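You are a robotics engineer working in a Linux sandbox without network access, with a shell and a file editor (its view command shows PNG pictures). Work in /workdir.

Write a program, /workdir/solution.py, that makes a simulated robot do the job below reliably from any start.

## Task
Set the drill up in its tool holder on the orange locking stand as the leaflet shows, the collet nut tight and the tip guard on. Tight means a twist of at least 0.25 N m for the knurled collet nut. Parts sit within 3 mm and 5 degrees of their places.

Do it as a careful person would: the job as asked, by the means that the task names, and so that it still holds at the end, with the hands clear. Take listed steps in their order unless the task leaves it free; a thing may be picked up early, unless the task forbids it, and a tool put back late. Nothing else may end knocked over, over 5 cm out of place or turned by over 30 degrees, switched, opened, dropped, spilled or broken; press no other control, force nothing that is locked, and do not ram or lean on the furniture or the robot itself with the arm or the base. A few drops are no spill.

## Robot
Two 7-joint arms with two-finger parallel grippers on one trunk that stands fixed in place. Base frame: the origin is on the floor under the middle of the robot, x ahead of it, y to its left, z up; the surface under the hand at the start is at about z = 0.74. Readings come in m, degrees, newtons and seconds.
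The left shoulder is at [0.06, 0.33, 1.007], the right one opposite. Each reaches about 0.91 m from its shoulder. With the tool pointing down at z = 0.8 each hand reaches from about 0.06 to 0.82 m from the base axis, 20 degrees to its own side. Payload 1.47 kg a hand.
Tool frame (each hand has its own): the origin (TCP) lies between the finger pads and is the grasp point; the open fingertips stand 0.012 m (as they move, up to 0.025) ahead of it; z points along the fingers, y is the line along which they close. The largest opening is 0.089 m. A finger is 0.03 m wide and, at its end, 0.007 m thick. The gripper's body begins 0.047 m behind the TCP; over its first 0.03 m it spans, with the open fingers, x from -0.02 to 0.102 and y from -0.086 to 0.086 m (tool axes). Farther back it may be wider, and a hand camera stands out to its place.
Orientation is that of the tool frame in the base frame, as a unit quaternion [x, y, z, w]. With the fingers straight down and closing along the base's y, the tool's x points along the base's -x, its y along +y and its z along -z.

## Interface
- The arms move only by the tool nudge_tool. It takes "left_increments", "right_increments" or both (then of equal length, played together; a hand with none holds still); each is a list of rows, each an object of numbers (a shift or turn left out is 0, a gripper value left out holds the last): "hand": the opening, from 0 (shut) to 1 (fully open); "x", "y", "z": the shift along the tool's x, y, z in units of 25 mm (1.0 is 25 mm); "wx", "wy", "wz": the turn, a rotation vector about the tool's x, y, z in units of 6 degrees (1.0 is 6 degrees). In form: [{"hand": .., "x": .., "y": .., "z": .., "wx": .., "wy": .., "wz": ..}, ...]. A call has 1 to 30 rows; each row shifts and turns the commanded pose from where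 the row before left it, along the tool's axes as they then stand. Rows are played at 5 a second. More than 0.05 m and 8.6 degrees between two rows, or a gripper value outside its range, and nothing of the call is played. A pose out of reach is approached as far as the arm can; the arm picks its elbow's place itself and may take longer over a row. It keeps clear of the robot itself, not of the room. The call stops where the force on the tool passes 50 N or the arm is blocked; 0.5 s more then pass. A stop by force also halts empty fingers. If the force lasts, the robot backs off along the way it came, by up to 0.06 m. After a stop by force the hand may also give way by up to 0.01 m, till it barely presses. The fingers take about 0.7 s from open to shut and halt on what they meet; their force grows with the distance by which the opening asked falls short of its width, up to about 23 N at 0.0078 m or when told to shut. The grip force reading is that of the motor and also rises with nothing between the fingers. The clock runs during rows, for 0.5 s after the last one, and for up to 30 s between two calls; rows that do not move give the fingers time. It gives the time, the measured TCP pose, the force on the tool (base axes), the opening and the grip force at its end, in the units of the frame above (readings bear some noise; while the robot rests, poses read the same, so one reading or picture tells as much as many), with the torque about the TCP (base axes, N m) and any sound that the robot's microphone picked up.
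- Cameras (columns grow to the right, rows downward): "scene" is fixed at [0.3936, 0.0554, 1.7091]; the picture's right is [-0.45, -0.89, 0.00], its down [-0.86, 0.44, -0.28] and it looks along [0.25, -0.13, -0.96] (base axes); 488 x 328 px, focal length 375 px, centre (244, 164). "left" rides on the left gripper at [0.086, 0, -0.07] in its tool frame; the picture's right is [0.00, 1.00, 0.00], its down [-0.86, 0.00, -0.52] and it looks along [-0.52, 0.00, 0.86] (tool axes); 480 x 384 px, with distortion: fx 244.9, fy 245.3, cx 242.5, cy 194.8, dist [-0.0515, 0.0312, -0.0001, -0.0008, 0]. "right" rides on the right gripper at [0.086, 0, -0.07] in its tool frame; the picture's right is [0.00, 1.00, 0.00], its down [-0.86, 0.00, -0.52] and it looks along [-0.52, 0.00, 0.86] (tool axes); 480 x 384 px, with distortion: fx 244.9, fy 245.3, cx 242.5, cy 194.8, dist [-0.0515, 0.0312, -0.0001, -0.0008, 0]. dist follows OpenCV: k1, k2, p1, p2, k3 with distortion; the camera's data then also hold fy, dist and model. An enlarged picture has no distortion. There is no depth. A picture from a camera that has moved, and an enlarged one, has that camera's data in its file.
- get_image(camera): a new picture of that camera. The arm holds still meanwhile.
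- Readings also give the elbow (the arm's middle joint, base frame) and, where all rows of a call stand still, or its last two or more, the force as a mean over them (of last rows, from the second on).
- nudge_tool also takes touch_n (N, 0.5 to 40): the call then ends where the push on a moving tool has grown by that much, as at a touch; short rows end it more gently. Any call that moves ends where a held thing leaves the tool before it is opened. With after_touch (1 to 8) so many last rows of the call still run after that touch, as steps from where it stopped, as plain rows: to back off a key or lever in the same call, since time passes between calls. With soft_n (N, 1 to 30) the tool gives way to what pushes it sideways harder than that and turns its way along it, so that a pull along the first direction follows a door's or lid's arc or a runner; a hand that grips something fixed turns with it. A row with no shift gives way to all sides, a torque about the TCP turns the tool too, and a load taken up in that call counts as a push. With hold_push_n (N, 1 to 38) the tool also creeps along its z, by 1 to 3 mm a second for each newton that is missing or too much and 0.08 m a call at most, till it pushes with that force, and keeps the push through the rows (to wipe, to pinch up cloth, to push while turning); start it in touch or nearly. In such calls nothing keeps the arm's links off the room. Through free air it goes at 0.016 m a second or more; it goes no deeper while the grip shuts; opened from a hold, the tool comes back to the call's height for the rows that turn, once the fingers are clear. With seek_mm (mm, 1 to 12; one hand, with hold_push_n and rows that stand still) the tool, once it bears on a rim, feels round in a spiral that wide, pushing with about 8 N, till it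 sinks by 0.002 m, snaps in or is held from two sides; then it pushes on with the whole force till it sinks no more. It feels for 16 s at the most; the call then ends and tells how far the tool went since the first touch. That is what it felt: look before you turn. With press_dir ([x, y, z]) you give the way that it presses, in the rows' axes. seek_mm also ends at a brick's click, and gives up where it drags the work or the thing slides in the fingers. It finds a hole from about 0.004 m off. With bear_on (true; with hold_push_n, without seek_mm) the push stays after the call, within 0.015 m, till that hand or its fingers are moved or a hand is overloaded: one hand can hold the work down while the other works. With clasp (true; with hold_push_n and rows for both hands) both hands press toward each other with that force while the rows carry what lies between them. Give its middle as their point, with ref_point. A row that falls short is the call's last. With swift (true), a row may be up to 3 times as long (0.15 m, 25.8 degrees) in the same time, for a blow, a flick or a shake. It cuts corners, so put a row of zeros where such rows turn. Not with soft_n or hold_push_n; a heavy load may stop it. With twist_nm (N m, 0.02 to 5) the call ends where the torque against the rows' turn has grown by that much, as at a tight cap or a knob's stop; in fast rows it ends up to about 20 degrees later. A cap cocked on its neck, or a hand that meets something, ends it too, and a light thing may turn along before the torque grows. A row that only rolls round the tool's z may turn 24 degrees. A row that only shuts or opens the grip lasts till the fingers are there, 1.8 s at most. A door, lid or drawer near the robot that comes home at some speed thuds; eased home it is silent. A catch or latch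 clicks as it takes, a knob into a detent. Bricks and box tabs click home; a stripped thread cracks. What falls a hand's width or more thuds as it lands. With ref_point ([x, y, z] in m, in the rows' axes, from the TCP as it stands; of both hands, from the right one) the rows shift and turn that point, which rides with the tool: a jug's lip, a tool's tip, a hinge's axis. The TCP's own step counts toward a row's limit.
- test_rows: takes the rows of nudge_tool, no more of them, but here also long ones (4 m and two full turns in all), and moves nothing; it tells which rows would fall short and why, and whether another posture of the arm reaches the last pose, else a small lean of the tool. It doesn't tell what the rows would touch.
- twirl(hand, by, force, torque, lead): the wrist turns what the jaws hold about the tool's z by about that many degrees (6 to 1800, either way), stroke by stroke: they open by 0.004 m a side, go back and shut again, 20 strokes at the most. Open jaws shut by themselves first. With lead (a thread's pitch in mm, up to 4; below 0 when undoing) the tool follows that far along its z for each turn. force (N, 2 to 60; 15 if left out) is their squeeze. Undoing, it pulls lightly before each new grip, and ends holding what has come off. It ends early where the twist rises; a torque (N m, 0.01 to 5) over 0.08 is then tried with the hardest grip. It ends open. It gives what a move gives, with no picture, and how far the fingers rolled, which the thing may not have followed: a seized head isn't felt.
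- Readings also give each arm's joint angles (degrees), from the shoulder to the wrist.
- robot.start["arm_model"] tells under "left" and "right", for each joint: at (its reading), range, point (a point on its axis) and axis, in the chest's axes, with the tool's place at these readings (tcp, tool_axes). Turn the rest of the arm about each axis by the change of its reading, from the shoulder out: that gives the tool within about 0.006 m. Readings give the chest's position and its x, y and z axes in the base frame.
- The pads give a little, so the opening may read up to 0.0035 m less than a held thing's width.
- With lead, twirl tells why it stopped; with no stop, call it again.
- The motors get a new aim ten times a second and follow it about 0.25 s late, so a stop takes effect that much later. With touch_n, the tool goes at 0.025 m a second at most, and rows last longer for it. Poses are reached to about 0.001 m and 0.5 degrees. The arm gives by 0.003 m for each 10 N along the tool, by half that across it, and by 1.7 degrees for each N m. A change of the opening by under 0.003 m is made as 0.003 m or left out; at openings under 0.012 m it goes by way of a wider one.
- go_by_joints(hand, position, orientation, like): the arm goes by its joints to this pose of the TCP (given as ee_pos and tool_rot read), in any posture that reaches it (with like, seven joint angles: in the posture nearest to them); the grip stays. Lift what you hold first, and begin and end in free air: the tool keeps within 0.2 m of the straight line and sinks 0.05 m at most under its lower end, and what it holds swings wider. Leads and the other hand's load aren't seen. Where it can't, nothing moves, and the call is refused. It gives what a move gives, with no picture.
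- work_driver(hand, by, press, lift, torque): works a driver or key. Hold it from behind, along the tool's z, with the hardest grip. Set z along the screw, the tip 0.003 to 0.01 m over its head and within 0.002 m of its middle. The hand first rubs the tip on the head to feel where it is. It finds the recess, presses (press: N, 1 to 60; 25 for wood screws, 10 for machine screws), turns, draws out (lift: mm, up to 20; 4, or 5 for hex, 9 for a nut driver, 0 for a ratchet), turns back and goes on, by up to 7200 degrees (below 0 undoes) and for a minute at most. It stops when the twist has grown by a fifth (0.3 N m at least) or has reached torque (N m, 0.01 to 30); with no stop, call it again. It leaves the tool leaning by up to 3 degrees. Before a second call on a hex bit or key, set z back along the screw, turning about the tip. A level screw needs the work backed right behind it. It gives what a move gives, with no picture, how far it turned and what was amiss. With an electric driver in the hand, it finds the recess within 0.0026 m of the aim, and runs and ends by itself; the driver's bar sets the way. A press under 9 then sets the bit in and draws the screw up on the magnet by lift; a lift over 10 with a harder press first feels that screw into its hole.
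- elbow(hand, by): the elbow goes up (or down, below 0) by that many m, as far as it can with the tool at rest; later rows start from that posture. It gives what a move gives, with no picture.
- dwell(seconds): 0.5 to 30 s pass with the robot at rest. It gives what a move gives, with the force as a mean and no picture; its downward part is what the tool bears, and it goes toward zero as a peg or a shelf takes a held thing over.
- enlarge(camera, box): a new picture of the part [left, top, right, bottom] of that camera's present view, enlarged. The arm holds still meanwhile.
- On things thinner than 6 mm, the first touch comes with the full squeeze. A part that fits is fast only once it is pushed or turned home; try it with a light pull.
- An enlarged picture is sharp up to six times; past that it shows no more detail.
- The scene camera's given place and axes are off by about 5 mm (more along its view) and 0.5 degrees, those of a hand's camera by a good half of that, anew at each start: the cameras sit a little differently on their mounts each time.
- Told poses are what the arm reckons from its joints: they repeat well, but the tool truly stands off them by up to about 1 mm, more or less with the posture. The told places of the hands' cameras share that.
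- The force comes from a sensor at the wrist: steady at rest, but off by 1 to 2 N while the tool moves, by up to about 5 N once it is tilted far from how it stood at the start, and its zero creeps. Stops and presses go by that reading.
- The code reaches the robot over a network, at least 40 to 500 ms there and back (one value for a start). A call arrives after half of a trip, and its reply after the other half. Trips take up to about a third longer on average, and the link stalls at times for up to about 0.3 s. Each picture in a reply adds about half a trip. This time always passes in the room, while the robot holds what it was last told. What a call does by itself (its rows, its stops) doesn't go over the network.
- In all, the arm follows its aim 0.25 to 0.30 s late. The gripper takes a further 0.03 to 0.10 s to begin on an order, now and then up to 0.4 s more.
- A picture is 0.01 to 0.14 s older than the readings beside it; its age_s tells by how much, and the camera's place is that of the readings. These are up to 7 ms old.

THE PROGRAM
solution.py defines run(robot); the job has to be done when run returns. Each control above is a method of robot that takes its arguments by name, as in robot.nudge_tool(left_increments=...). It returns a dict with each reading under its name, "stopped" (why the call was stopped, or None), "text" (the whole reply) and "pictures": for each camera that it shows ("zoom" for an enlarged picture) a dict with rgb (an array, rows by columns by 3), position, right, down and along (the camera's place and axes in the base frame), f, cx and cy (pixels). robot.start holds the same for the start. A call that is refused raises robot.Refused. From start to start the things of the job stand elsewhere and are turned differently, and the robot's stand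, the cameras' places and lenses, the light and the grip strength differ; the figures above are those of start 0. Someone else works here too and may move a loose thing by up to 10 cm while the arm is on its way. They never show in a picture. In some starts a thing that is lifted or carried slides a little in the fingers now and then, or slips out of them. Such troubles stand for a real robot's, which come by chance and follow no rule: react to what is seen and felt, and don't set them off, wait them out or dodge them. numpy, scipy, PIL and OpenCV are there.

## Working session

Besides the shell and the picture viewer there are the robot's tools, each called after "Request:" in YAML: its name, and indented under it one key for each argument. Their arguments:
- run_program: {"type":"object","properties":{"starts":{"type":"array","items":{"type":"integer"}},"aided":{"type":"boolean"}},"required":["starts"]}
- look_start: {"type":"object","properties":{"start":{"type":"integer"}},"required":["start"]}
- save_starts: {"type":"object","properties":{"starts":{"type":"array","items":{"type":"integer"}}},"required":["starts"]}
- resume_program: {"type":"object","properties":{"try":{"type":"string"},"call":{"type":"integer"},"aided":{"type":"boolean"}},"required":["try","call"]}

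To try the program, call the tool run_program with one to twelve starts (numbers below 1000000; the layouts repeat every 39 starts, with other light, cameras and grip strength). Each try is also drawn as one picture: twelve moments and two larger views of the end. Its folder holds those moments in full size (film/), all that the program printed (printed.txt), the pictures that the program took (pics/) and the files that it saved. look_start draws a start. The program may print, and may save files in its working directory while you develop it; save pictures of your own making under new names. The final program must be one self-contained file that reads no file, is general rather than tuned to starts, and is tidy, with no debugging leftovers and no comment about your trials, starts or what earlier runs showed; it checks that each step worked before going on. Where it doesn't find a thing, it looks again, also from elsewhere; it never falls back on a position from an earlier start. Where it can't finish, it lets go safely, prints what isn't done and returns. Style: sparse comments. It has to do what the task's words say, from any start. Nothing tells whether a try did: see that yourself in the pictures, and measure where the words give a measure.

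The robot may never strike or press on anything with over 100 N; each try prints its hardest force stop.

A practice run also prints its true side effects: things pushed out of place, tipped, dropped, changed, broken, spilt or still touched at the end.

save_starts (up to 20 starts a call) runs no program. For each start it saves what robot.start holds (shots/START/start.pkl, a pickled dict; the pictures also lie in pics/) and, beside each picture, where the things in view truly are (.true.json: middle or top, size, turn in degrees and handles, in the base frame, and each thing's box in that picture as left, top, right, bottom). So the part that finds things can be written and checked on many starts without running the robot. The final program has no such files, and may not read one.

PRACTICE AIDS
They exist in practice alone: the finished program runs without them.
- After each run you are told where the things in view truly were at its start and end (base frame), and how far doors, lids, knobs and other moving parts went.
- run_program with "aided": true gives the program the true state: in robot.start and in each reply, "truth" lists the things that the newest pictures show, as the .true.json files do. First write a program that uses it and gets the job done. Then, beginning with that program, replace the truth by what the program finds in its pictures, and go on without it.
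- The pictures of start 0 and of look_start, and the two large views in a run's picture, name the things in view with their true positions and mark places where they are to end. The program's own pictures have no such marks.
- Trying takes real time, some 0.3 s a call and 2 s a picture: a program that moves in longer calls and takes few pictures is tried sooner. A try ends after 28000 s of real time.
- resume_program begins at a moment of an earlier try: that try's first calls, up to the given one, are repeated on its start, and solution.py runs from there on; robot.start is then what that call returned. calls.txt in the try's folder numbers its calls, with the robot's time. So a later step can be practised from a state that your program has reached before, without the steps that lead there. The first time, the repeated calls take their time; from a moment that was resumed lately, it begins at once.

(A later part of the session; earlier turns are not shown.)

```bash
cd /workdir; sed -n 1,300p src/f_job.py
```

```text
# ---------------------------------------------------------------- the job

FIXTURES = {"orange stand": (STAND, range(0, 180, 15)),
            "blue stand": (OTHER_STAND, range(0, 180, 30)),
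            "drill rack": (RACK, range(0, 360, 15))}
LOOKOUTS = ((600, 190, 1220, 25), (470, 130, 1200, 20), (620, 360, 1200, 25), (400, 330, 1150, 10))


def centred(held, grip):
    """A part's pose in the tool frame once the pads have squared it up."""
    axis = held[:3, 2]
    pivot = held[:3, 3] + axis * (axis @ (grip - held[:3, 3]))
    squared = turn_about(pivot, unit(np.cross(Y, axis)), np.degrees(np.arcsin(axis[1])))
    return shift(-pivot * Y) @ squared @ held


class Job:
    def __init__(self, robot):
        self.robot = robot
        readings = dict(robot.start)
        self.arms = [Arm(robot, hand, readings) for hand in HANDS]
        self.leaflet = self.first_leaflet = None
        self.things = {}   # fixtures and loose parts, by name
        self.seated = {}   # height over the table of each part that is in place
        self.banned = []   # grasps that failed
        self.doubts = []   # places where a close look did not bear a find out

    # ---- what is where

    def seat(self, height):
        return self.things["orange stand"].pose @ shift(height * Z)

    def assembly(self, without=None):
        return [Thing(part.shape, self.seat(height)) for part, height in self.seated.items() if part is not without]

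    def top(self, without=None):
        return max([77] + [height + part.shape.high[2] for part, height in self.seated.items() if part is not without])

    def others(self, *names):
        known = [thing for name, thing in self.things.items() if name not in names]
        return known + self.assembly() + [self.leaflet] * bool(self.leaflet)

    def loose(self):
        return [part for part in PARTS if part not in self.seated and all(arm.part is not part for arm in self.arms)]

    def find(self, name, shape, ways, views, least):
        others, best = self.others(name), (least, None)
        for rest, spins in ways:
            for view in views:
                thing, sureness = search(shape, rest, spins, view, others, self.doubts)
                if sureness > best[0]:
                    best = sureness, thing
            if best[0] > 1.3 * SURE:
                break
            best = best[0] * (1.15 if best[1] else 1), best[1]
        if best[1]:
            self.things[name] = best[1]

    def recheck(self, name, views):
        """Corrects a known thing's place from the views; tells whether it is there, None if they don't show."""
        thing, others = self.things[name], self.others(name)
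        visible, view = max(((colour_match(thing, view, others)[1], view) for view in views), key=lambda v: v[0])
        if visible > 0.15:
            found, sureness = refine(thing, view, others, 7, may_turn=name not in FIXTURES)
            if sureness > 0.8 * SURE * min(1.0, visible / 0.6) ** 0.5:
                distance = np.linalg.norm(view.eye - found.middle)
                if distance < 330 and visible > 0.4 or np.linalg.norm(found.middle - thing.middle) > distance / 80:
                    self.things[name] = found
                return True
        return False if visible > 0.7 else None

    def missing(self):
        return [name for name in [*FIXTURES, *(part.name for part in self.loose())] if name not in self.things]

    def study(self, views, least):
        for name, (shape, spins) in FIXTURES.items():
            if name not in self.things:
                self.find(name, shape, [(shift(TABLE * Z), spins)], views, 0 if shape is RACK else least)
        for part in sorted(self.loose(), key=lambda part: -part.shape.radius):
            if part.name not in self.things and part.shape is DRILL and "drill rack" in self.things:
                self.things[part.name] = Thing(DRILL, self.things["drill rack"].pose @ shift(4 * Z))
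                if not self.recheck(part.name, views):
                    self.things.pop(part.name, None)
            if part.name not in self.things:
                self.find(part.name, part.shape, rests(part.shape), views, least)

    def lookout(self, arm, x, y, z, lean):
        tool = turn(Y, -lean) @ DOWNWARD
        return shift((x, y * arm.kinematics.side, z) - carry(tool, arm.lens)) @ tool

    def survey(self):
        """Looks the table over from above, from further places for as long as something is missing."""
        views = []
        for spot in LOOKOUTS:
            for arm in sorted(self.arms, key=lambda arm: arm.pose[1, 3] * arm.kinematics.side):
                self.travel(arm, self.lookout(arm, *spot))
                arm.grip(FULL_OPENING)
            views += [arm.look_round() for arm in self.arms]
            self.leaflet = find_leaflet(views) or self.leaflet
            self.first_leaflet = self.first_leaflet or self.leaflet
            for name in list(self.things):
                if self.recheck(name, views[-2:]) is False and name not in FIXTURES:
                    del self.things[name]
            self.study(views[-2:], SURE)
            if self.leaflet and not self.missing():
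                return
        self.study(views, 0)

    # ---- getting about

    def parking(self, arm):
        return shift([350, 430 * arm.kinematics.side, 1070]) @ DOWNWARD

    def travel(self, arm, tool, like=None, avoid=()):
        if arm.miss(tool) < 3:
            return
        joints = arm.kinematics.easiest(tool)[0] if like is None else arm.kinematics.nearest(tool, like, 90)
        if joints is None:
            raise Trouble(f"the {arm.hand} arm cannot reach its goal")
        other = next(a for a in self.arms if a is not arm)
        homes = [arm.kinematics.easiest(pose)[0] for pose in (self.lookout(arm, *LOOKOUTS[1]), self.parking(arm))]
        way = route(arm, joints, [*self.others(), *avoid], body(other, other.joints, other.opening)[0], homes)
        if way is None:
            raise Trouble(f"the {arm.hand} arm has no free way")
        for posture in way:
            arm.go(posture)

    def make_way_for(self, arm):
        for other in self.arms:
            if other is not arm:
                self.travel(other, self.parking(other))

    def lift(self, arm, heights=(110, 70, 40, 20)):
        for height in heights:
            if arm.kinematics.nearest(shift(height * Z) @ arm.pose, arm.joints) is not None:
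                arm.reach(shift(height * Z) @ arm.pose, pace=12, tolerance=15)
                return

    def let_go(self, arm, opening):
        arm.part = None
        arm.grip(opening)
        arm.reach(arm.pose @ shift(-BACK_OFF * Z), pace=10, tolerance=15)

    # ---- taking a part

    def plan(self, part, goal, old=None):
        thing, others = self.things[part.name], self.others(part.name)
        if old:
            plan = plan_move([old.arm], part, [old.grasp], thing, goal, others, self.banned)
            if plan and plan.cost < old.cost + 1.5:
                return plan
        return plan_move(self.arms, part, grasps(part), thing, goal, others, self.banned)

    def look_closely(self, arm, part):
        """Measures the part and its neighbours from nearby; tells whether all was where expected."""
        guess, known = self.things[part.name], len(self.things)
        corners = carry(guess.pose, guess.shape.corners)
        view = arm.look_at(corners, margin=35)
        for name, thing in list(self.things.items()):
            if name != part.name and clearance(corners, [thing]).min() < 50:
                if self.recheck(name, [view]) is False and name not in FIXTURES and bare_table(thing, view):
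                    del self.things[name]
        self.things[part.name], sureness = examine(guess, view, self.others(part.name))
        if sureness < 0.9 * SURE:
            del self.things[part.name]
            self.doubts.append(guess.middle)
        if len(self.things) < known:
            self.survey()
            return False
        return True

    def close_in(self, part, planner):
        """Brings a hand to the part as the planner says, which plans anew after a close look; gives the plan."""
        plan, seen = None, False
        for _ in range(5):
            if part.name not in self.things:
                raise Trouble(f"the {part.name} is not to be seen")
            plan = planner(plan)
            if plan is None:
                return None
            arm, pick = plan.arm, plan.pick
            hover = pick.tool @ shift(-BACK_OFF * Z)
            if seen and arm.miss(hover) < 25 and np.abs(arm.joints - pick.joints).max() < 60:
                break
            self.make_way_for(arm)
            self.banned.append(pick.tool)
            self.travel(arm, hover, pick.joints)
            self.banned.pop()
            arm.grip(pick.opening)
            seen = self.look_closely(arm, part)
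        else:
            raise Trouble(f"the {part.name} could not be made out")
        self.banned.append(pick.tool)
        arm.grip(pick.opening)
        arm.reach(hover, tolerance=1.5)
        arm.reach(pick.tool @ shift(-20 * Z), pace=10, tolerance=1.3, touch_n=4)
        if not arm.line(pick.tool, pace=5, touch_n=4) and arm.miss(pick.tool) > 1.3:
            arm.line(pick.tool, pace=5, touch_n=4)
        if arm.miss(pick.tool) > 4:
            self.let_go(arm, pick.opening)
            raise Trouble(f"the fingers do not get down to the {part.name}")
        return plan

    def take(self, part, goal):
        """Picks the part up in a way that lets it be put at the goal; None if there is no such way."""
        plan = self.close_in(part, lambda old: self.plan(part, goal, old))
        if plan is None:
            return None
        arm, pick = plan.arm, plan.pick
        arm.grip(0)
        if not -5 < arm.opening - part.width < 2.5:
            opening = arm.opening
            self.let_go(arm, pick.opening)
            raise Trouble(f"the fingers shut to {opening:.0f} mm on the {part.name}")
        self.banned.pop()
        held = inverse(arm.pose) @ self.things.pop(part.name).pose
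        arm.part, arm.held = part, centred(held, (fingertip(part.width) - 10) * Z)
        self.lift(arm)
        return arm

    def plan_room(self, part, old):
        """A push that makes room for the fingers: the leaflet a little way back, or else the part along the table."""
        thing, others = self.things[part.name], self.others(part.name)
        arms, corners = [old.arm] if old else self.arms, carry(thing.pose, thing.shape.corners)
        if self.leaflet and clearance(corners, [self.leaflet]).min() < 25:
            away = unit(self.leaflet.pose[:3, 0] * [1, 1, 0])
            length = min(32, 40 - away @ (self.leaflet.middle - self.first_leaflet.middle))
            along = np.clip(carry(inverse(self.leaflet.pose), thing.middle)[1], -180, 180)
            spot = carry(self.leaflet.pose, np.array([0, along, (corners[:, 2].max() - TABLE + 15) * 1.12]))
            loose = [other for other in self.others() if other is not self.leaflet]
            plan = length > 8 and plan_shove(arms, self.leaflet, spot, length * away, loose)
            if plan:
                return plan
        options = shoves(thing, others, [arm.kinematics.shoulder for arm in self.arms])
        return next(filter(None, (plan_shove(arms, thing, spot, stroke, others) for spot, stroke in options)), None)

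    def make_room(self, part):
        plan = self.close_in(part, lambda old: self.plan_room(part, old))
        place = self.things.pop(part.name).middle
        if plan is None:
            self.doubts.append(place)
            raise Trouble(f"the {part.name} cannot be grasped where it is")
        self.banned.clear()
        plan.arm.line(shift(plan.stroke) @ plan.pick.tool, pace=4, touch_n=6)
        plan.arm.line(plan.pick.tool, pace=5, touch_n=4)
        self.let_go(plan.arm, 0)
        self.survey()

    # ---- putting it down

    def measure_load(self, arm, view):
        """Finds how the part now sits between the pads, where it may have slid or swung."""
        tool, load, others = arm.pose, arm.load, self.others()
        across = tool[:3, 1]
        down = unit(-Z + across * across[2])
        heights = pinched(arm.part, arm.held)
        grip = carry(load.pose, np.mean(heights if len(heights) else arm.part.band) * Z)
        motions = [slide(down), slide(np.cross(down, across)), swing(grip, across)]

        def fitted(slid, swung, spans, sigmas):
            start = load.moved(shift(slid * down) @ turn_about(grip, across, swung))
            motion, edges = fit_edges([start], [view], motions, spans, others, sigmas)
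            return start.moved(motion), (edges + 2 * sureness_of(start.moved(motion), edges, view, others)) / 3

        heavy = load.shape is HOLDER
        best = fitted(0, 0, [10, 2, 6 * heavy], [3, 0.3, 1 if heavy else 0.2])
        if heavy or best[1] < SURE:
            starts = lattice([0], steps(-60, 60, 10)) if heavy else lattice([0, 10, 20], [-10, 0, 10])
            other = surest(fitted(*start, [12, 5, 6], [4, 1, 3]) for start in starts)
            best = other if other[1] > best[1] * (1.1 if heavy else 1.5) else best
        if best[1] < DOUBTFUL:
            raise Trouble(f"the {arm.part.name} is not seen in the fingers")
        arm.held = inverse(tool) @ best[0].pose

    def measure_stand(self, view, covers, without=None):
        """Centres the stand on what the view shows of it and the parts in it; gives its pose as the camera sees it."""
        stand, top = self.things["orange stand"], self.seat(self.top(without))[:3, 3]
        others = [thing for thing in self.things.values() if thing is not stand] + covers
        motions = [slide(X), slide(Y), swing(top, Z), swing(top, X), swing(top, Y)]
        motion, matched = fit_edges([*self.assembly(without)[::-1], stand], [view], motions, [7, 7, 0, 0, 0], others,
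                                    sigmas=[9, 9, 0.1, 0.1, 0.1])
        if matched < DOUBTFUL or colour_match(stand, view, [])[1] < 0.3:
            return stand.pose
        seen = motion @ stand.pose
        stand.pose = shift((carry(motion, top) - top) * [1, 1, 0]) @ stand.pose
        return seen

    def station(self, arm, place):
        return stations({arm: arm.joints}, arm.part, place, arm.held, self.others()).get(arm)

    def approach(self, arm, place):
        """Brings the held part over the place; gives the station there."""
        station = self.station(arm, place)
        if station is None:
            raise Trouble(f"the {arm.part.name} cannot be put down the way it is held")
        self.travel(arm, shift((place.rise - station.fall) * Z) @ station.tool, station.joints)
        return station

    def free_spots(self, part):
        """The two clearest spots of the table in front of the robot, as x, y, 0."""
```

```bash
cd /workdir; sed -n 300,600p src/f_job.py; cat dbg.py wall.py build.py
```

```text
        """The two clearest spots of the table in front of the robot, as x, y, 0."""
        spots = lattice(steps(400, 520, 30), steps(-300, 300, 40), [0])
        gaps = clearance(spots + (TABLE + 10) * Z, self.others(part.name), 140)
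        return spots[np.argsort(np.abs(spots[:, 1]) / 20 - gaps)[:2]]

    def free_place(self, part):
        """Poses for a part on the free spots, its usual way of lying preferred."""
        spots = shift(self.free_spots(part))[:, None, None]
        ways = [rest for rest, _ in rests(part.shape)[:1 if part.shape is DRILL else 2]]
        poses = [(spots @ SPINS[::4, None] @ rest @ SPINS[::3 if rest[2, 2] < 0.99 else 36]).reshape(-1, 4, 4)
                 for rest in ways]
        return Place(np.vstack(poses), 50, 3, np.repeat(10 * np.arange(len(poses)), list(map(len, poses))))

    def set_down(self, arm, place):
        station = self.approach(arm, place)
        lowest = shift(-station.fall * Z) @ station.tool
        arm.line(shift(-6 * Z) @ lowest, pace=2.5, touch_n=3.5)
        self.things[arm.part.name] = Thing(arm.part.shape, lowest @ arm.held)
        self.let_go(arm, station.opening)

    def unload(self, arm):
        """Puts the held part on a free spot: properly if the grip allows it, else by touch with the fingers down."""
        part, place = arm.part, self.free_place(arm.part)
        if self.station(arm, place):
            return self.set_down(arm, place)
        spot = shift(self.free_spots(part)[0] + (TABLE + fingertip(part.width)) * Z) @ DOWNWARD
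        self.travel(arm, shift(130 * Z) @ spot)
        arm.line(spot, pace=5, touch_n=3.5)
        self.let_go(arm, part.width + 12)

    def goal(self, part):
        """Where the part belongs. The holder may also be left on top of the keys, to be turned home from there."""
        seat, rise = self.seat(part.seat), self.top() - part.seat - part.shape.low[2] + 25
        if part.shape is not HOLDER:
            return Place(seat @ SPINS, rise, part.fall)
        poses = np.vstack([seat @ turn(Z, [0, 180]), seat @ shift(KEY_HEIGHT * Z) @ SPINS[1::2]])
        return Place(poses, rise, costs=12 * (np.arange(len(poses)) > 1))

    def aim(self, arm):
        """Measures the held part and the stand in one view."""
        part = arm.part
        corners = np.vstack([carry(arm.load.pose, part.shape.corners), carry(self.seat(part.seat), part.shape.corners),
                             carry(self.seat(77), lattice([-34, 34], [-34, 34], [0]))])
        view = arm.look_at(corners, margin=8)
        self.measure_load(arm, view)
        self.measure_stand(view, [arm.load])

    def line_up(self, arm, station, height):
        """Brings the part to that height right over its seat; gives the tool pose that seats it.

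        Gives None if the part has turned so far in the fingers that the station no longer serves.
        """
        seated = inverse(self.seat(0)) @ shift(-station.fall * Z) @ station.tool @ arm.held
        for looks in range(3):
            self.aim(arm)
            tool = self.seat(0) @ seated @ inverse(arm.held)
            if rotation_between(tool, station.tool) > 8:
                return None
            if looks and arm.miss(shift(height * Z) @ tool) < 1.3:
                break
            arm.reach(shift(height * Z) @ tool, pace=5, tolerance=0.9, touch_n=5)
        return tool

    def insert(self, arm):
        part, goal = arm.part, self.goal(arm.part)
        mouth, tries = goal.rise - 25, 0
        for _ in range(4):
            station = self.approach(arm, goal)
            tool = self.line_up(arm, station, mouth + 5)
            if tool is None:
                continue
            station = self.station(arm, Place((tool @ arm.held)[None], 0, part.fall)) or station
            if self.lower(arm, tool, mouth, station.fall, feel=tries > 0):
                return self.let_go(arm, station.opening)
            arm.reach(shift((mouth + 12) * Z) @ tool, pace=5)
            tries += 1
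        raise Trouble(f"the {part.name} does not go in")

    def lower(self, arm, tool, mouth, fall, feel):
        """Lowers the held part by touch; tells whether it is in far enough to be let go."""
        def left():
            return arm.pose[2, 3] - tool[2, 3] - fall

        part, end = arm.part, fall or -4
        for height in steps(mouth - 4, end, 22):
            if arm.line(shift(height * Z) @ tool, pace=2.5, touch_n=part.push):
                break
        if part.shape is HOLDER:
            return left() < 40
        if left() > 2.5 and feel:
            arm.nudge([{}], hold_push_n=part.push + 2, seek_mm=3, press_dir=(-arm.pose[2, :3]).tolist())
        return left() < 2.5

    # ---- checking and tightening

    def look_at_stand(self, arm, part):
        """A view of the stand with the part's place in it, and the stand's pose as this view has it."""
        expected = Thing(part.shape, self.seat(self.seated.get(part, part.seat)))
        corners = [carry(expected.pose, part.shape.corners), carry(self.seat(77), STAND.corners * [1, 0.6, 0])]
        view = arm.look_at(np.vstack(corners), margin=15)
        return view, self.measure_stand(view, [expected], without=part)

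    def height_of(self, arm, part):
        """Looks from the side how high the part sits on the stand's axis; None if it is not seen there."""
        def effort(tool):
            return arm.kinematics.easiest(tool, arm.joints)[1] + rotation_between(tool, arm.pose) / 100

        above = self.seat(max(self.top(), part.seat + part.shape.high[2]) + 75)
        spots = above @ SPINS[::3, None] @ shift([(-20, -110, 0), (-20, 110, 0)]) @ DOWNWARD
        expected = [Thing(part.shape, self.seat(part.seat + raised)) for raised in (0, KEY_HEIGHT)]
        self.travel(arm, min(spots.reshape(-1, 4, 4), key=effort), avoid=expected)
        view, stand = self.look_at_stand(arm, part)
        others = [Thing(STAND, stand)] + self.assembly(part)
        best = 0.5 if part.shape is COLLET else DOUBTFUL, None   # the holder's bare nose looks much like the collet
        for height in steps(part.seat - NUT_TRAVEL, self.top(part) - part.shape.low[2], 8):
            thing = Thing(part.shape, stand @ shift(height * Z))
            foot = carry(thing.pose, part.shape.low[2] / 3 * Z)
            motions = [slide(stand[:3, 2]), swing(foot, X), swing(foot, Y)]
            motion, edges = fit_edges([thing], [view], motions, [5, 6, 6], others, [10, 3, 3])
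            sureness = sureness_of(thing.moved(motion), edges, view, others)
            if sureness > best[0]:
                best = sureness, (inverse(stand) @ motion @ thing.pose)[2, 3]
        return best[1]

    def check(self, arm, part):
        """Books the part as seated if it is seen so, or as loose if it is stuck higher up."""
        height = self.height_of(arm, part)
        if height is None:
            return
        if height < part.seat + 3:
            self.seated[part] = part.seat
        elif part.shape is HOLDER and height < part.seat + KEY_HEIGHT + 4:
            self.seated[part] = part.seat + KEY_HEIGHT
        else:
            self.things[part.name] = Thing(part.shape, self.seat(height))

    def install(self, part):
        arm = self.take(part, self.goal(part))
        if arm is None:
            return self.rearrange(part)
        self.insert(arm)
        self.check(arm, part)
        if part not in self.seated:
            raise Trouble(f"the {part.name} is not in its place")

    def rearrange(self, part):
        """Moves a part that cannot go straight to its place to a clear spot, turned the right way if possible."""
        place = self.free_place(part)
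        arm = self.take(part, place)
        if arm is None:
            return self.make_room(part)
        self.set_down(arm, place)

    def straddle(self, part, depth):
        """Puts open fingers round a part in the stand from above, with their tips at that height along it."""
        held = inverse(shift((depth + fingertip(part.width)) * Z) @ DOWNWARD)
        others = [thing for thing in self.others() if thing.shape is not part.shape]
        place = Place(self.seat(self.seated[part]) @ SPINS, BACK_OFF)
        options = stations({arm: arm.joints for arm in self.arms}, part, place, held, others)
        if not options:
            raise Trouble(f"no hand can reach the {part.name} from above")
        arm = min(options, key=lambda arm: options[arm].cost)
        tool = options[arm].tool
        self.make_way_for(arm)
        self.travel(arm, shift(BACK_OFF * Z) @ tool, options[arm].joints)
        arm.grip(part.width + 14)
        self.look_at_stand(arm, part)
        tool[:2, 3] = self.seat(0)[:2, 3]
        arm.reach(shift(20 * Z) @ tool, pace=10, tolerance=1.3, touch_n=4)
        arm.reach(tool, pace=5, tolerance=1, touch_n=4)
        return arm

    def turn_home(self, holder):
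        """Turns the holder on top of the keys, pressing lightly, till its slots sink over them."""
        arm = self.straddle(holder, 25)
        start, way = arm.pose, 1
        for _ in range(4):
            arm.reach(start, tolerance=1.5)
            arm.grip(0)
            if arm.nudge([{"wz": 0.6 * way}] * 30, hold_push_n=5, twist_nm=0.25)["stopped"]:
                way = -way
            sunk = start[2, 3] - arm.pose[2, 3]
            arm.grip(holder.width + 14)
            if sunk > 4:
                break
        self.let_go(arm, holder.width + 14)
        self.check(arm, holder)

    def tighten(self, nut):
        arm = self.straddle(nut, 5)
        for _ in range(5):
            reply = arm.call("twirl", hand=arm.hand, by=1800, force=15, torque=NUT_TORQUE, lead=NUT_LEAD)
            tight = "rose to the torque" in reply["text"]
            if tight or reply["stopped"]:
                break
        self.let_go(arm, nut.width + 20)
        self.lift(arm, (30,))
        height = self.height_of(arm, nut)
        self.seated[nut] = height or self.seated[nut]
        if not tight or height is None or height > nut.seat - NUT_TRAVEL + 3:
            raise Trouble("the nut is not tight")
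        self.seated[nut] = nut.seat - NUT_TRAVEL

    def recover(self):
        """Gets the hands free and clear, and looks again."""
        for arm in self.arms:
            if arm.part:
                if arm.load.middle[2] < TABLE + self.top() + 80:
                    self.lift(arm)
                self.unload(arm)
            elif room(arm.pose, hand_spheres(arm.opening), self.others()) < 12:
                arm.reach(arm.pose @ shift(-40 * Z), pace=10, tolerance=15)
        part = next(iter(self.loose()), None)
        if part and part.name not in self.things and "orange stand" in self.things:
            arm = min(self.arms, key=lambda arm: np.linalg.norm(arm.pose[:3, 3] - self.seat(200)[:3, 3]))
            self.make_way_for(arm)
            self.check(arm, part)
        if self.missing():
            self.survey()

    def persist(self, step, done):
        """Repeats a step till it is done. A part that slips out costs little of the patience."""
        patience, troubled = 6, False
        while patience > 0:
            try:
                if troubled:
                    troubled = False
                    self.recover()
                if not done():
                    step()
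                if done():
                    return True
                patience -= 0.5
            except (Trouble, self.robot.Refused) as trouble:
                print(f"{trouble}; trying again")
                patience, troubled = patience - (0.4 if isinstance(trouble, Dropped) else 1), True
        return False

    def work(self):
        """Does the steps in the leaflet's order; gives those that are not done."""
        tasks = [("find the stand", self.survey, lambda: "orange stand" in self.things)]
        for part in PARTS:
            tasks.append((f"fit the {part.name}", lambda p=part: self.install(p), lambda p=part: p in self.seated))
            if part.shape is HOLDER:
                tasks.append(("turn the holder onto the keys", lambda p=part: self.turn_home(p),
                              lambda p=part: self.seated[p] == p.seat))
            if part.shape is NUT:
                tasks.append(("tighten the nut", lambda p=part: self.tighten(p),
                              lambda p=part: self.seated[p] == p.seat - NUT_TRAVEL))
        for index, (_, step, done) in enumerate(tasks):
            self.banned, self.doubts = [], []
            if not self.persist(step, done):
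                return [name for name, _, _ in tasks[index:]]
        return []

    def finish(self):
        for arm in self.arms:
            try:
                if arm.part:
                    self.recover()
                self.travel(arm, self.parking(arm))
            except (Trouble, self.robot.Refused) as trouble:
                print(trouble)


def run(robot):
    job = Job(robot)
    undone = job.work()
    job.finish()
    print("Not done: " + ", ".join(undone) if undone else "The drill is set up.")
# ---- development logging
import pickle, sys, time, traceback, resource
np.set_printoptions(precision=1, suppress=True, linewidth=200)
_L = open("log.txt", "w"); _S = dict(n=0, calls=0, job=None, truth=[], t0=time.time(), clock=0)
_NAMES = {v: k for k, v in list(globals().items()) if isinstance(v, Shape)}
def _log(*a):
    print(f"[{_S['calls']} t{_S['clock']:.0f}]", *a, file=_L, flush=True)
def _stack():
    return ">".join(f.name for f in traceback.extract_stack() if hasattr(Job, f.name) and f.name not in ("work", "persist"))
class _Spy:
    def __init__(s, r):
        s._r = r; s.start = r.start; s.Refused = r.Refused
        if "left" not in r.start.get("pictures", {}):
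            s.start = dict(r.start, pictures={c: r.get_image(camera=c)["pictures"][c] for c in ("left", "right", "scene")})
    def __getattr__(s, name):
        def f(**kw):
            _S["calls"] += 1
            try: r = getattr(s._r, name)(**kw)
            except s._r.Refused as e:
                _log("REFUSED", name, e); raise
            _S["clock"] = r.get("clock", _S["clock"])
            if r.get("truth"): _S["truth"] = r["truth"]
            h = kw.get("hand") or ("left" if "left_increments" in kw else "right" if "right_increments" in kw else None)
            if h:
                extra = {k: v for k, v in r.items() if not k.startswith(("left", "right", "chest")) and k not in ("text", "pictures", "stopped", "truth", "clock") and "allow a turn" not in k}
                _log(" ", name[:5], h[0], np.array(r[h + "_ee_pos"]) * 1e3, "F", r[h + "_contact_force"], "w%.1f" % (r[h + "_grip_width"] * 1e3),
                     {k: v for k, v in kw.items() if k in ("touch_n", "seek_mm", "twist_nm")} or "", r["stopped"] or "", extra or "")
                if r["stopped"] and "as much as was asked" not in r["stopped"]: _log("TEXT", r["text"][:300].replace("\n", " | "))
            return r
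        return f
_view0 = Arm.view
def _view(self, picture):
    v = _view0(self, picture); job = _S["job"]; _S["n"] += 1; v.n = _S["n"]
    pic = dict(picture, rgb=np.clip(picture["rgb"] * min(1, 255 / picture["rgb"].max()) + .5, 0, 255).astype("u1"))
    pickle.dump(dict(pic=pic, cam=v.pose, tint=self.tint, tool=self.pose, opening=self.opening, hand=self.hand, stack=_stack(), truth=_S["truth"],
                     things={k: (_NAMES[t.shape], t.pose) for k, t in dict(job.things, leaflet=job.leaflet).items() if t}, seated={_NAMES[p.shape]: h for p, h in job.seated.items()},
                     held=(_NAMES[self.part.shape], self.held) if self.part else None), open(f"v{v.n:03d}.pkl", "wb"))
    _log(f"VIEW {v.n}", _stack(), self.hand, "lens", self.lens, "rss", resource.getrusage(0).ru_maxrss // 1024, "cpu %.0f" % time.process_time())
    return v
Arm.view = _view
def _true(shape):
    key = {"HOLDER": "holder", "RING": "ring", "COLLET": "collet", "DRILL": "bit", "NUT": "nut", "GUARD": "guard"}.get(_NAMES.get(shape))
    return next((t for t in _S["truth"] if key and t["name"].endswith(key)), None)
def _err(th):
    t = _true(th.shape)
    return "" if not t else f"TRUTH err {th.middle - np.array(t['centre']) * 1e3} tilt {t['tilt']} est {angle(th.pose[:3, 2], Z):.1f}"
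def _show(th): return f"{_NAMES.get(th.shape)} {th.middle} ax {np.round(th.pose[:3, 2] * 100).astype(int)} {_err(th)}"
_ex0 = examine
def examine(guess, view, others):
    t = time.time(); th, q = _ex0(guess, view, others)
    _log("EXAMINE", view.n, _show(th), "d", th.middle - guess.middle, "%.0fdeg" % rotation_between(th.pose, guess.pose), "q%.2f %.0fs" % (q, time.time() - t))
    return th, q
_fl0 = find_leaflet
def find_leaflet(views):
    th = _fl0(views); _log("LEAFLET", th and th.pose[:2, 3], th and np.degrees(np.arctan2(-th.pose[0, 1], th.pose[1, 1])).round(1)); return th
def _wrap(name):
    f0 = getattr(Job, name)
    def f(self, *a, **k):
        t = time.time()
        before = a[0].held if name == "measure_load" else self.things["orange stand"].pose if name == "measure_stand" else None
        r = f0(self, *a, **k)
        if name == "plan":
            if r is None: _log("PLAN none", a[0].name, "%.1fs" % (time.time() - t))
            else:
                H = r.grasp.tool; T = r.pick.tool
                _log("PLAN", a[0].name, r.arm.hand, "cost %.1f/%.1f/%.1f" % (r.cost, r.grasp.cost, r.pick.cost), "lean %.0f" % (angle(H[:3, 2], -Z) * np.sign(H[2, 0])), "tip", carry(H, fingertip(a[0].width) * Z), "tilt %.0f" % angle(T[:3, 2], -Z), "open", r.pick.opening, "%.1fs" % (time.time() - t))
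        elif name == "plan_room": _log("ROOM", *((r.arm.hand, "cost %.1f" % r.cost, r.pick.tool[:3, 3], "z", r.pick.tool[:3, 2] * 100, "x", r.pick.tool[:3, 0] * 100, "stroke", r.stroke) if r else ("none",)))
        elif name == "find":
            th = self.things.get(a[0]); _log("FIND", a[0], th and _show(th), "%.1fs" % (time.time() - t))
        elif name == "station": _log("STATION", *(("cost %.1f" % r.cost, r.tool[:3, 3], "fall", r.fall, r.joints.round()) if r else ("none",)))
        elif name == "measure_load": _log("LOAD", _show(a[0].load), "d", (a[0].held - before)[:3, 3], "%.1fdeg" % rotation_between(before, a[0].held))
        elif name == "measure_stand": _log("STAND", self.things["orange stand"].pose[:2, 3], "d", (self.things["orange stand"].pose - before)[:2, 3])
        elif name == "recheck":
            if r is False: _log("RECHECK failed", a[0])
        else: _log(name.upper(), r)
        return r
    setattr(Job, name, f)
for _n in ("plan", "plan_room", "find", "station", "height_of", "lower", "measure_load", "measure_stand", "recheck"): _wrap(_n)
_init0 = Trouble.__init__
def _tinit(self, msg):
    _init0(self, msg); _log("TROUBLE", _stack(), msg)
Trouble.__init__ = _tinit
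def run(robot):
    job = _S["job"] = Job(_Spy(robot))
    try:
        undone = job.work(); job.finish()
    except Exception:
        _log(traceback.format_exc()); raise
    print("Not done: " + ", ".join(undone) if undone else "The drill is set up.", "real %.0f s" % (time.time() - _S["t0"]))
# ---- development: practise fetching parts that lie against something
def _target(job, part, rng):
    others = job.others(part.name); skin = part.shape.skin(3)[0]; rest = lying(part.shape, -2.6 * (part.shape is GUARD))
    name = rng.choice(["orange stand"] * 5 + ["blue stand", "drill rack", "leaflet", "leaflet"])
    if name == "leaflet":
        base, side, off = job.leaflet.pose @ turn(Y, -LEAFLET_LEAN) @ shift(-TABLE * Z), 180, rng.uniform(-170, 170)
    else:
        base, side, off = job.things[name].pose @ shift(-TABLE * Z), rng.choice([0, 180, 0, 180, 90, 270]), rng.uniform(-30, 30)
    flip = rng.choice([-90, 90]); normal = (base @ turn(Z, side))[:3, 0]
    for r in np.arange(2, 95, 1.):
        p = base @ turn(Z, side) @ shift([r, off, 0]) @ turn(Z, flip) @ rest
        if clearance(carry(p, skin), others).min() > 0.3 and p[2, 3] < TABLE + 30: return name, side, p, normal
def _scatter(job, part, rng):
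    for _ in range(14):
        t = _target(job, part, rng)
        if not t: continue
        name, side, pose, normal = t; others = job.others(part.name)
        job.things["_"], job.things[part.name] = job.things[part.name], Thing(part.shape, pose)
        old = job.things.pop("_"); easy = plan_move(job.arms, part, grasps(part), job.things[part.name], job.free_place(part), others, [])
        job.things[part.name] = old
        if easy: continue
        for back in (30, 55):
            there = Thing(part.shape, shift(back * normal) @ pose)
            if clearance(carry(there.pose, part.shape.skin(5)[0]) - np.linspace(0, back - 6, 5)[:, None, None] * normal, others).min() < 1: continue
            push = plan_shove(job.arms, there, there.middle + normal * part.shape.high[0], -normal * back, others)
            place = Place(there.pose @ SPINS, 50, 3)
            if not push or not plan_move(job.arms, part, grasps(part), old, place, others, []): continue
            _log("WALL", part.name, name, side, "target", Thing(part.shape, pose).middle)
            arm = job.take(part, place)
            if not arm: break
            job.set_down(arm, place)
            def planner(old):
                th = job.things[part.name]
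                return plan_shove([old.arm] if old else job.arms, th, th.middle + normal * part.shape.high[0], -normal * (normal @ (th.middle - Thing(part.shape, pose).middle) - 1), job.others(part.name))
            plan = job.close_in(part, planner)
            if not plan: break
            job.things.pop(part.name); job.banned.clear()
            plan.arm.line(shift(plan.stroke) @ plan.pick.tool, pace=4, touch_n=4); plan.arm.line(plan.pick.tool, pace=5); job.let_go(plan.arm, 0)
            job.survey(); _log("WALL placed", _true(part.shape)); return True
def run(robot):
    job = _S["job"] = Job(_Spy(robot)); rng = np.random.default_rng(int(robot.start["pictures"]["scene"]["rgb"].sum()) + 1)
    job.survey(); results = []
    for part in [PARTS[3], PARTS[3], PARTS[5]]:
        job.seated = {p: p.seat for p in PARTS[:PARTS.index(part)] if p.shape is not DRILL}; job.banned, job.doubts = [], []
        job.check = lambda *a: None
        job.loose = lambda part=part: [part] * all(a.part is not part for a in job.arms)
        try:
            if not _scatter(job, part, rng): results.append("no placing"); continue
        except Trouble as e:
            results.append("placing failed"); job.recover(); continue
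        def step():
            if job.take(part, job.goal(part)) is None: job.rearrange(part)
        ok = job.persist(step, lambda: any(a.part is part for a in job.arms)); _log("WALL result", ok); results.append(ok)
        if not ok: break
        try: job.unload(next(a for a in job.arms if a.part))
        except Trouble: job.recover()
    job.finish(); print(results)
import glob,sys
src=''.join(open(f).read() for f in sorted(glob.glob('/workdir/src/[a-y]_*.py')))
open('/workdir/sol.py','w').write(src.rstrip()+'\n')
if len(sys.argv)>1:
    open('/workdir/solution.py','w').write(src.rstrip()+'\n'+''.join('\n\n'+open(f).read() for f in sys.argv[1:] if f!='final'))
```

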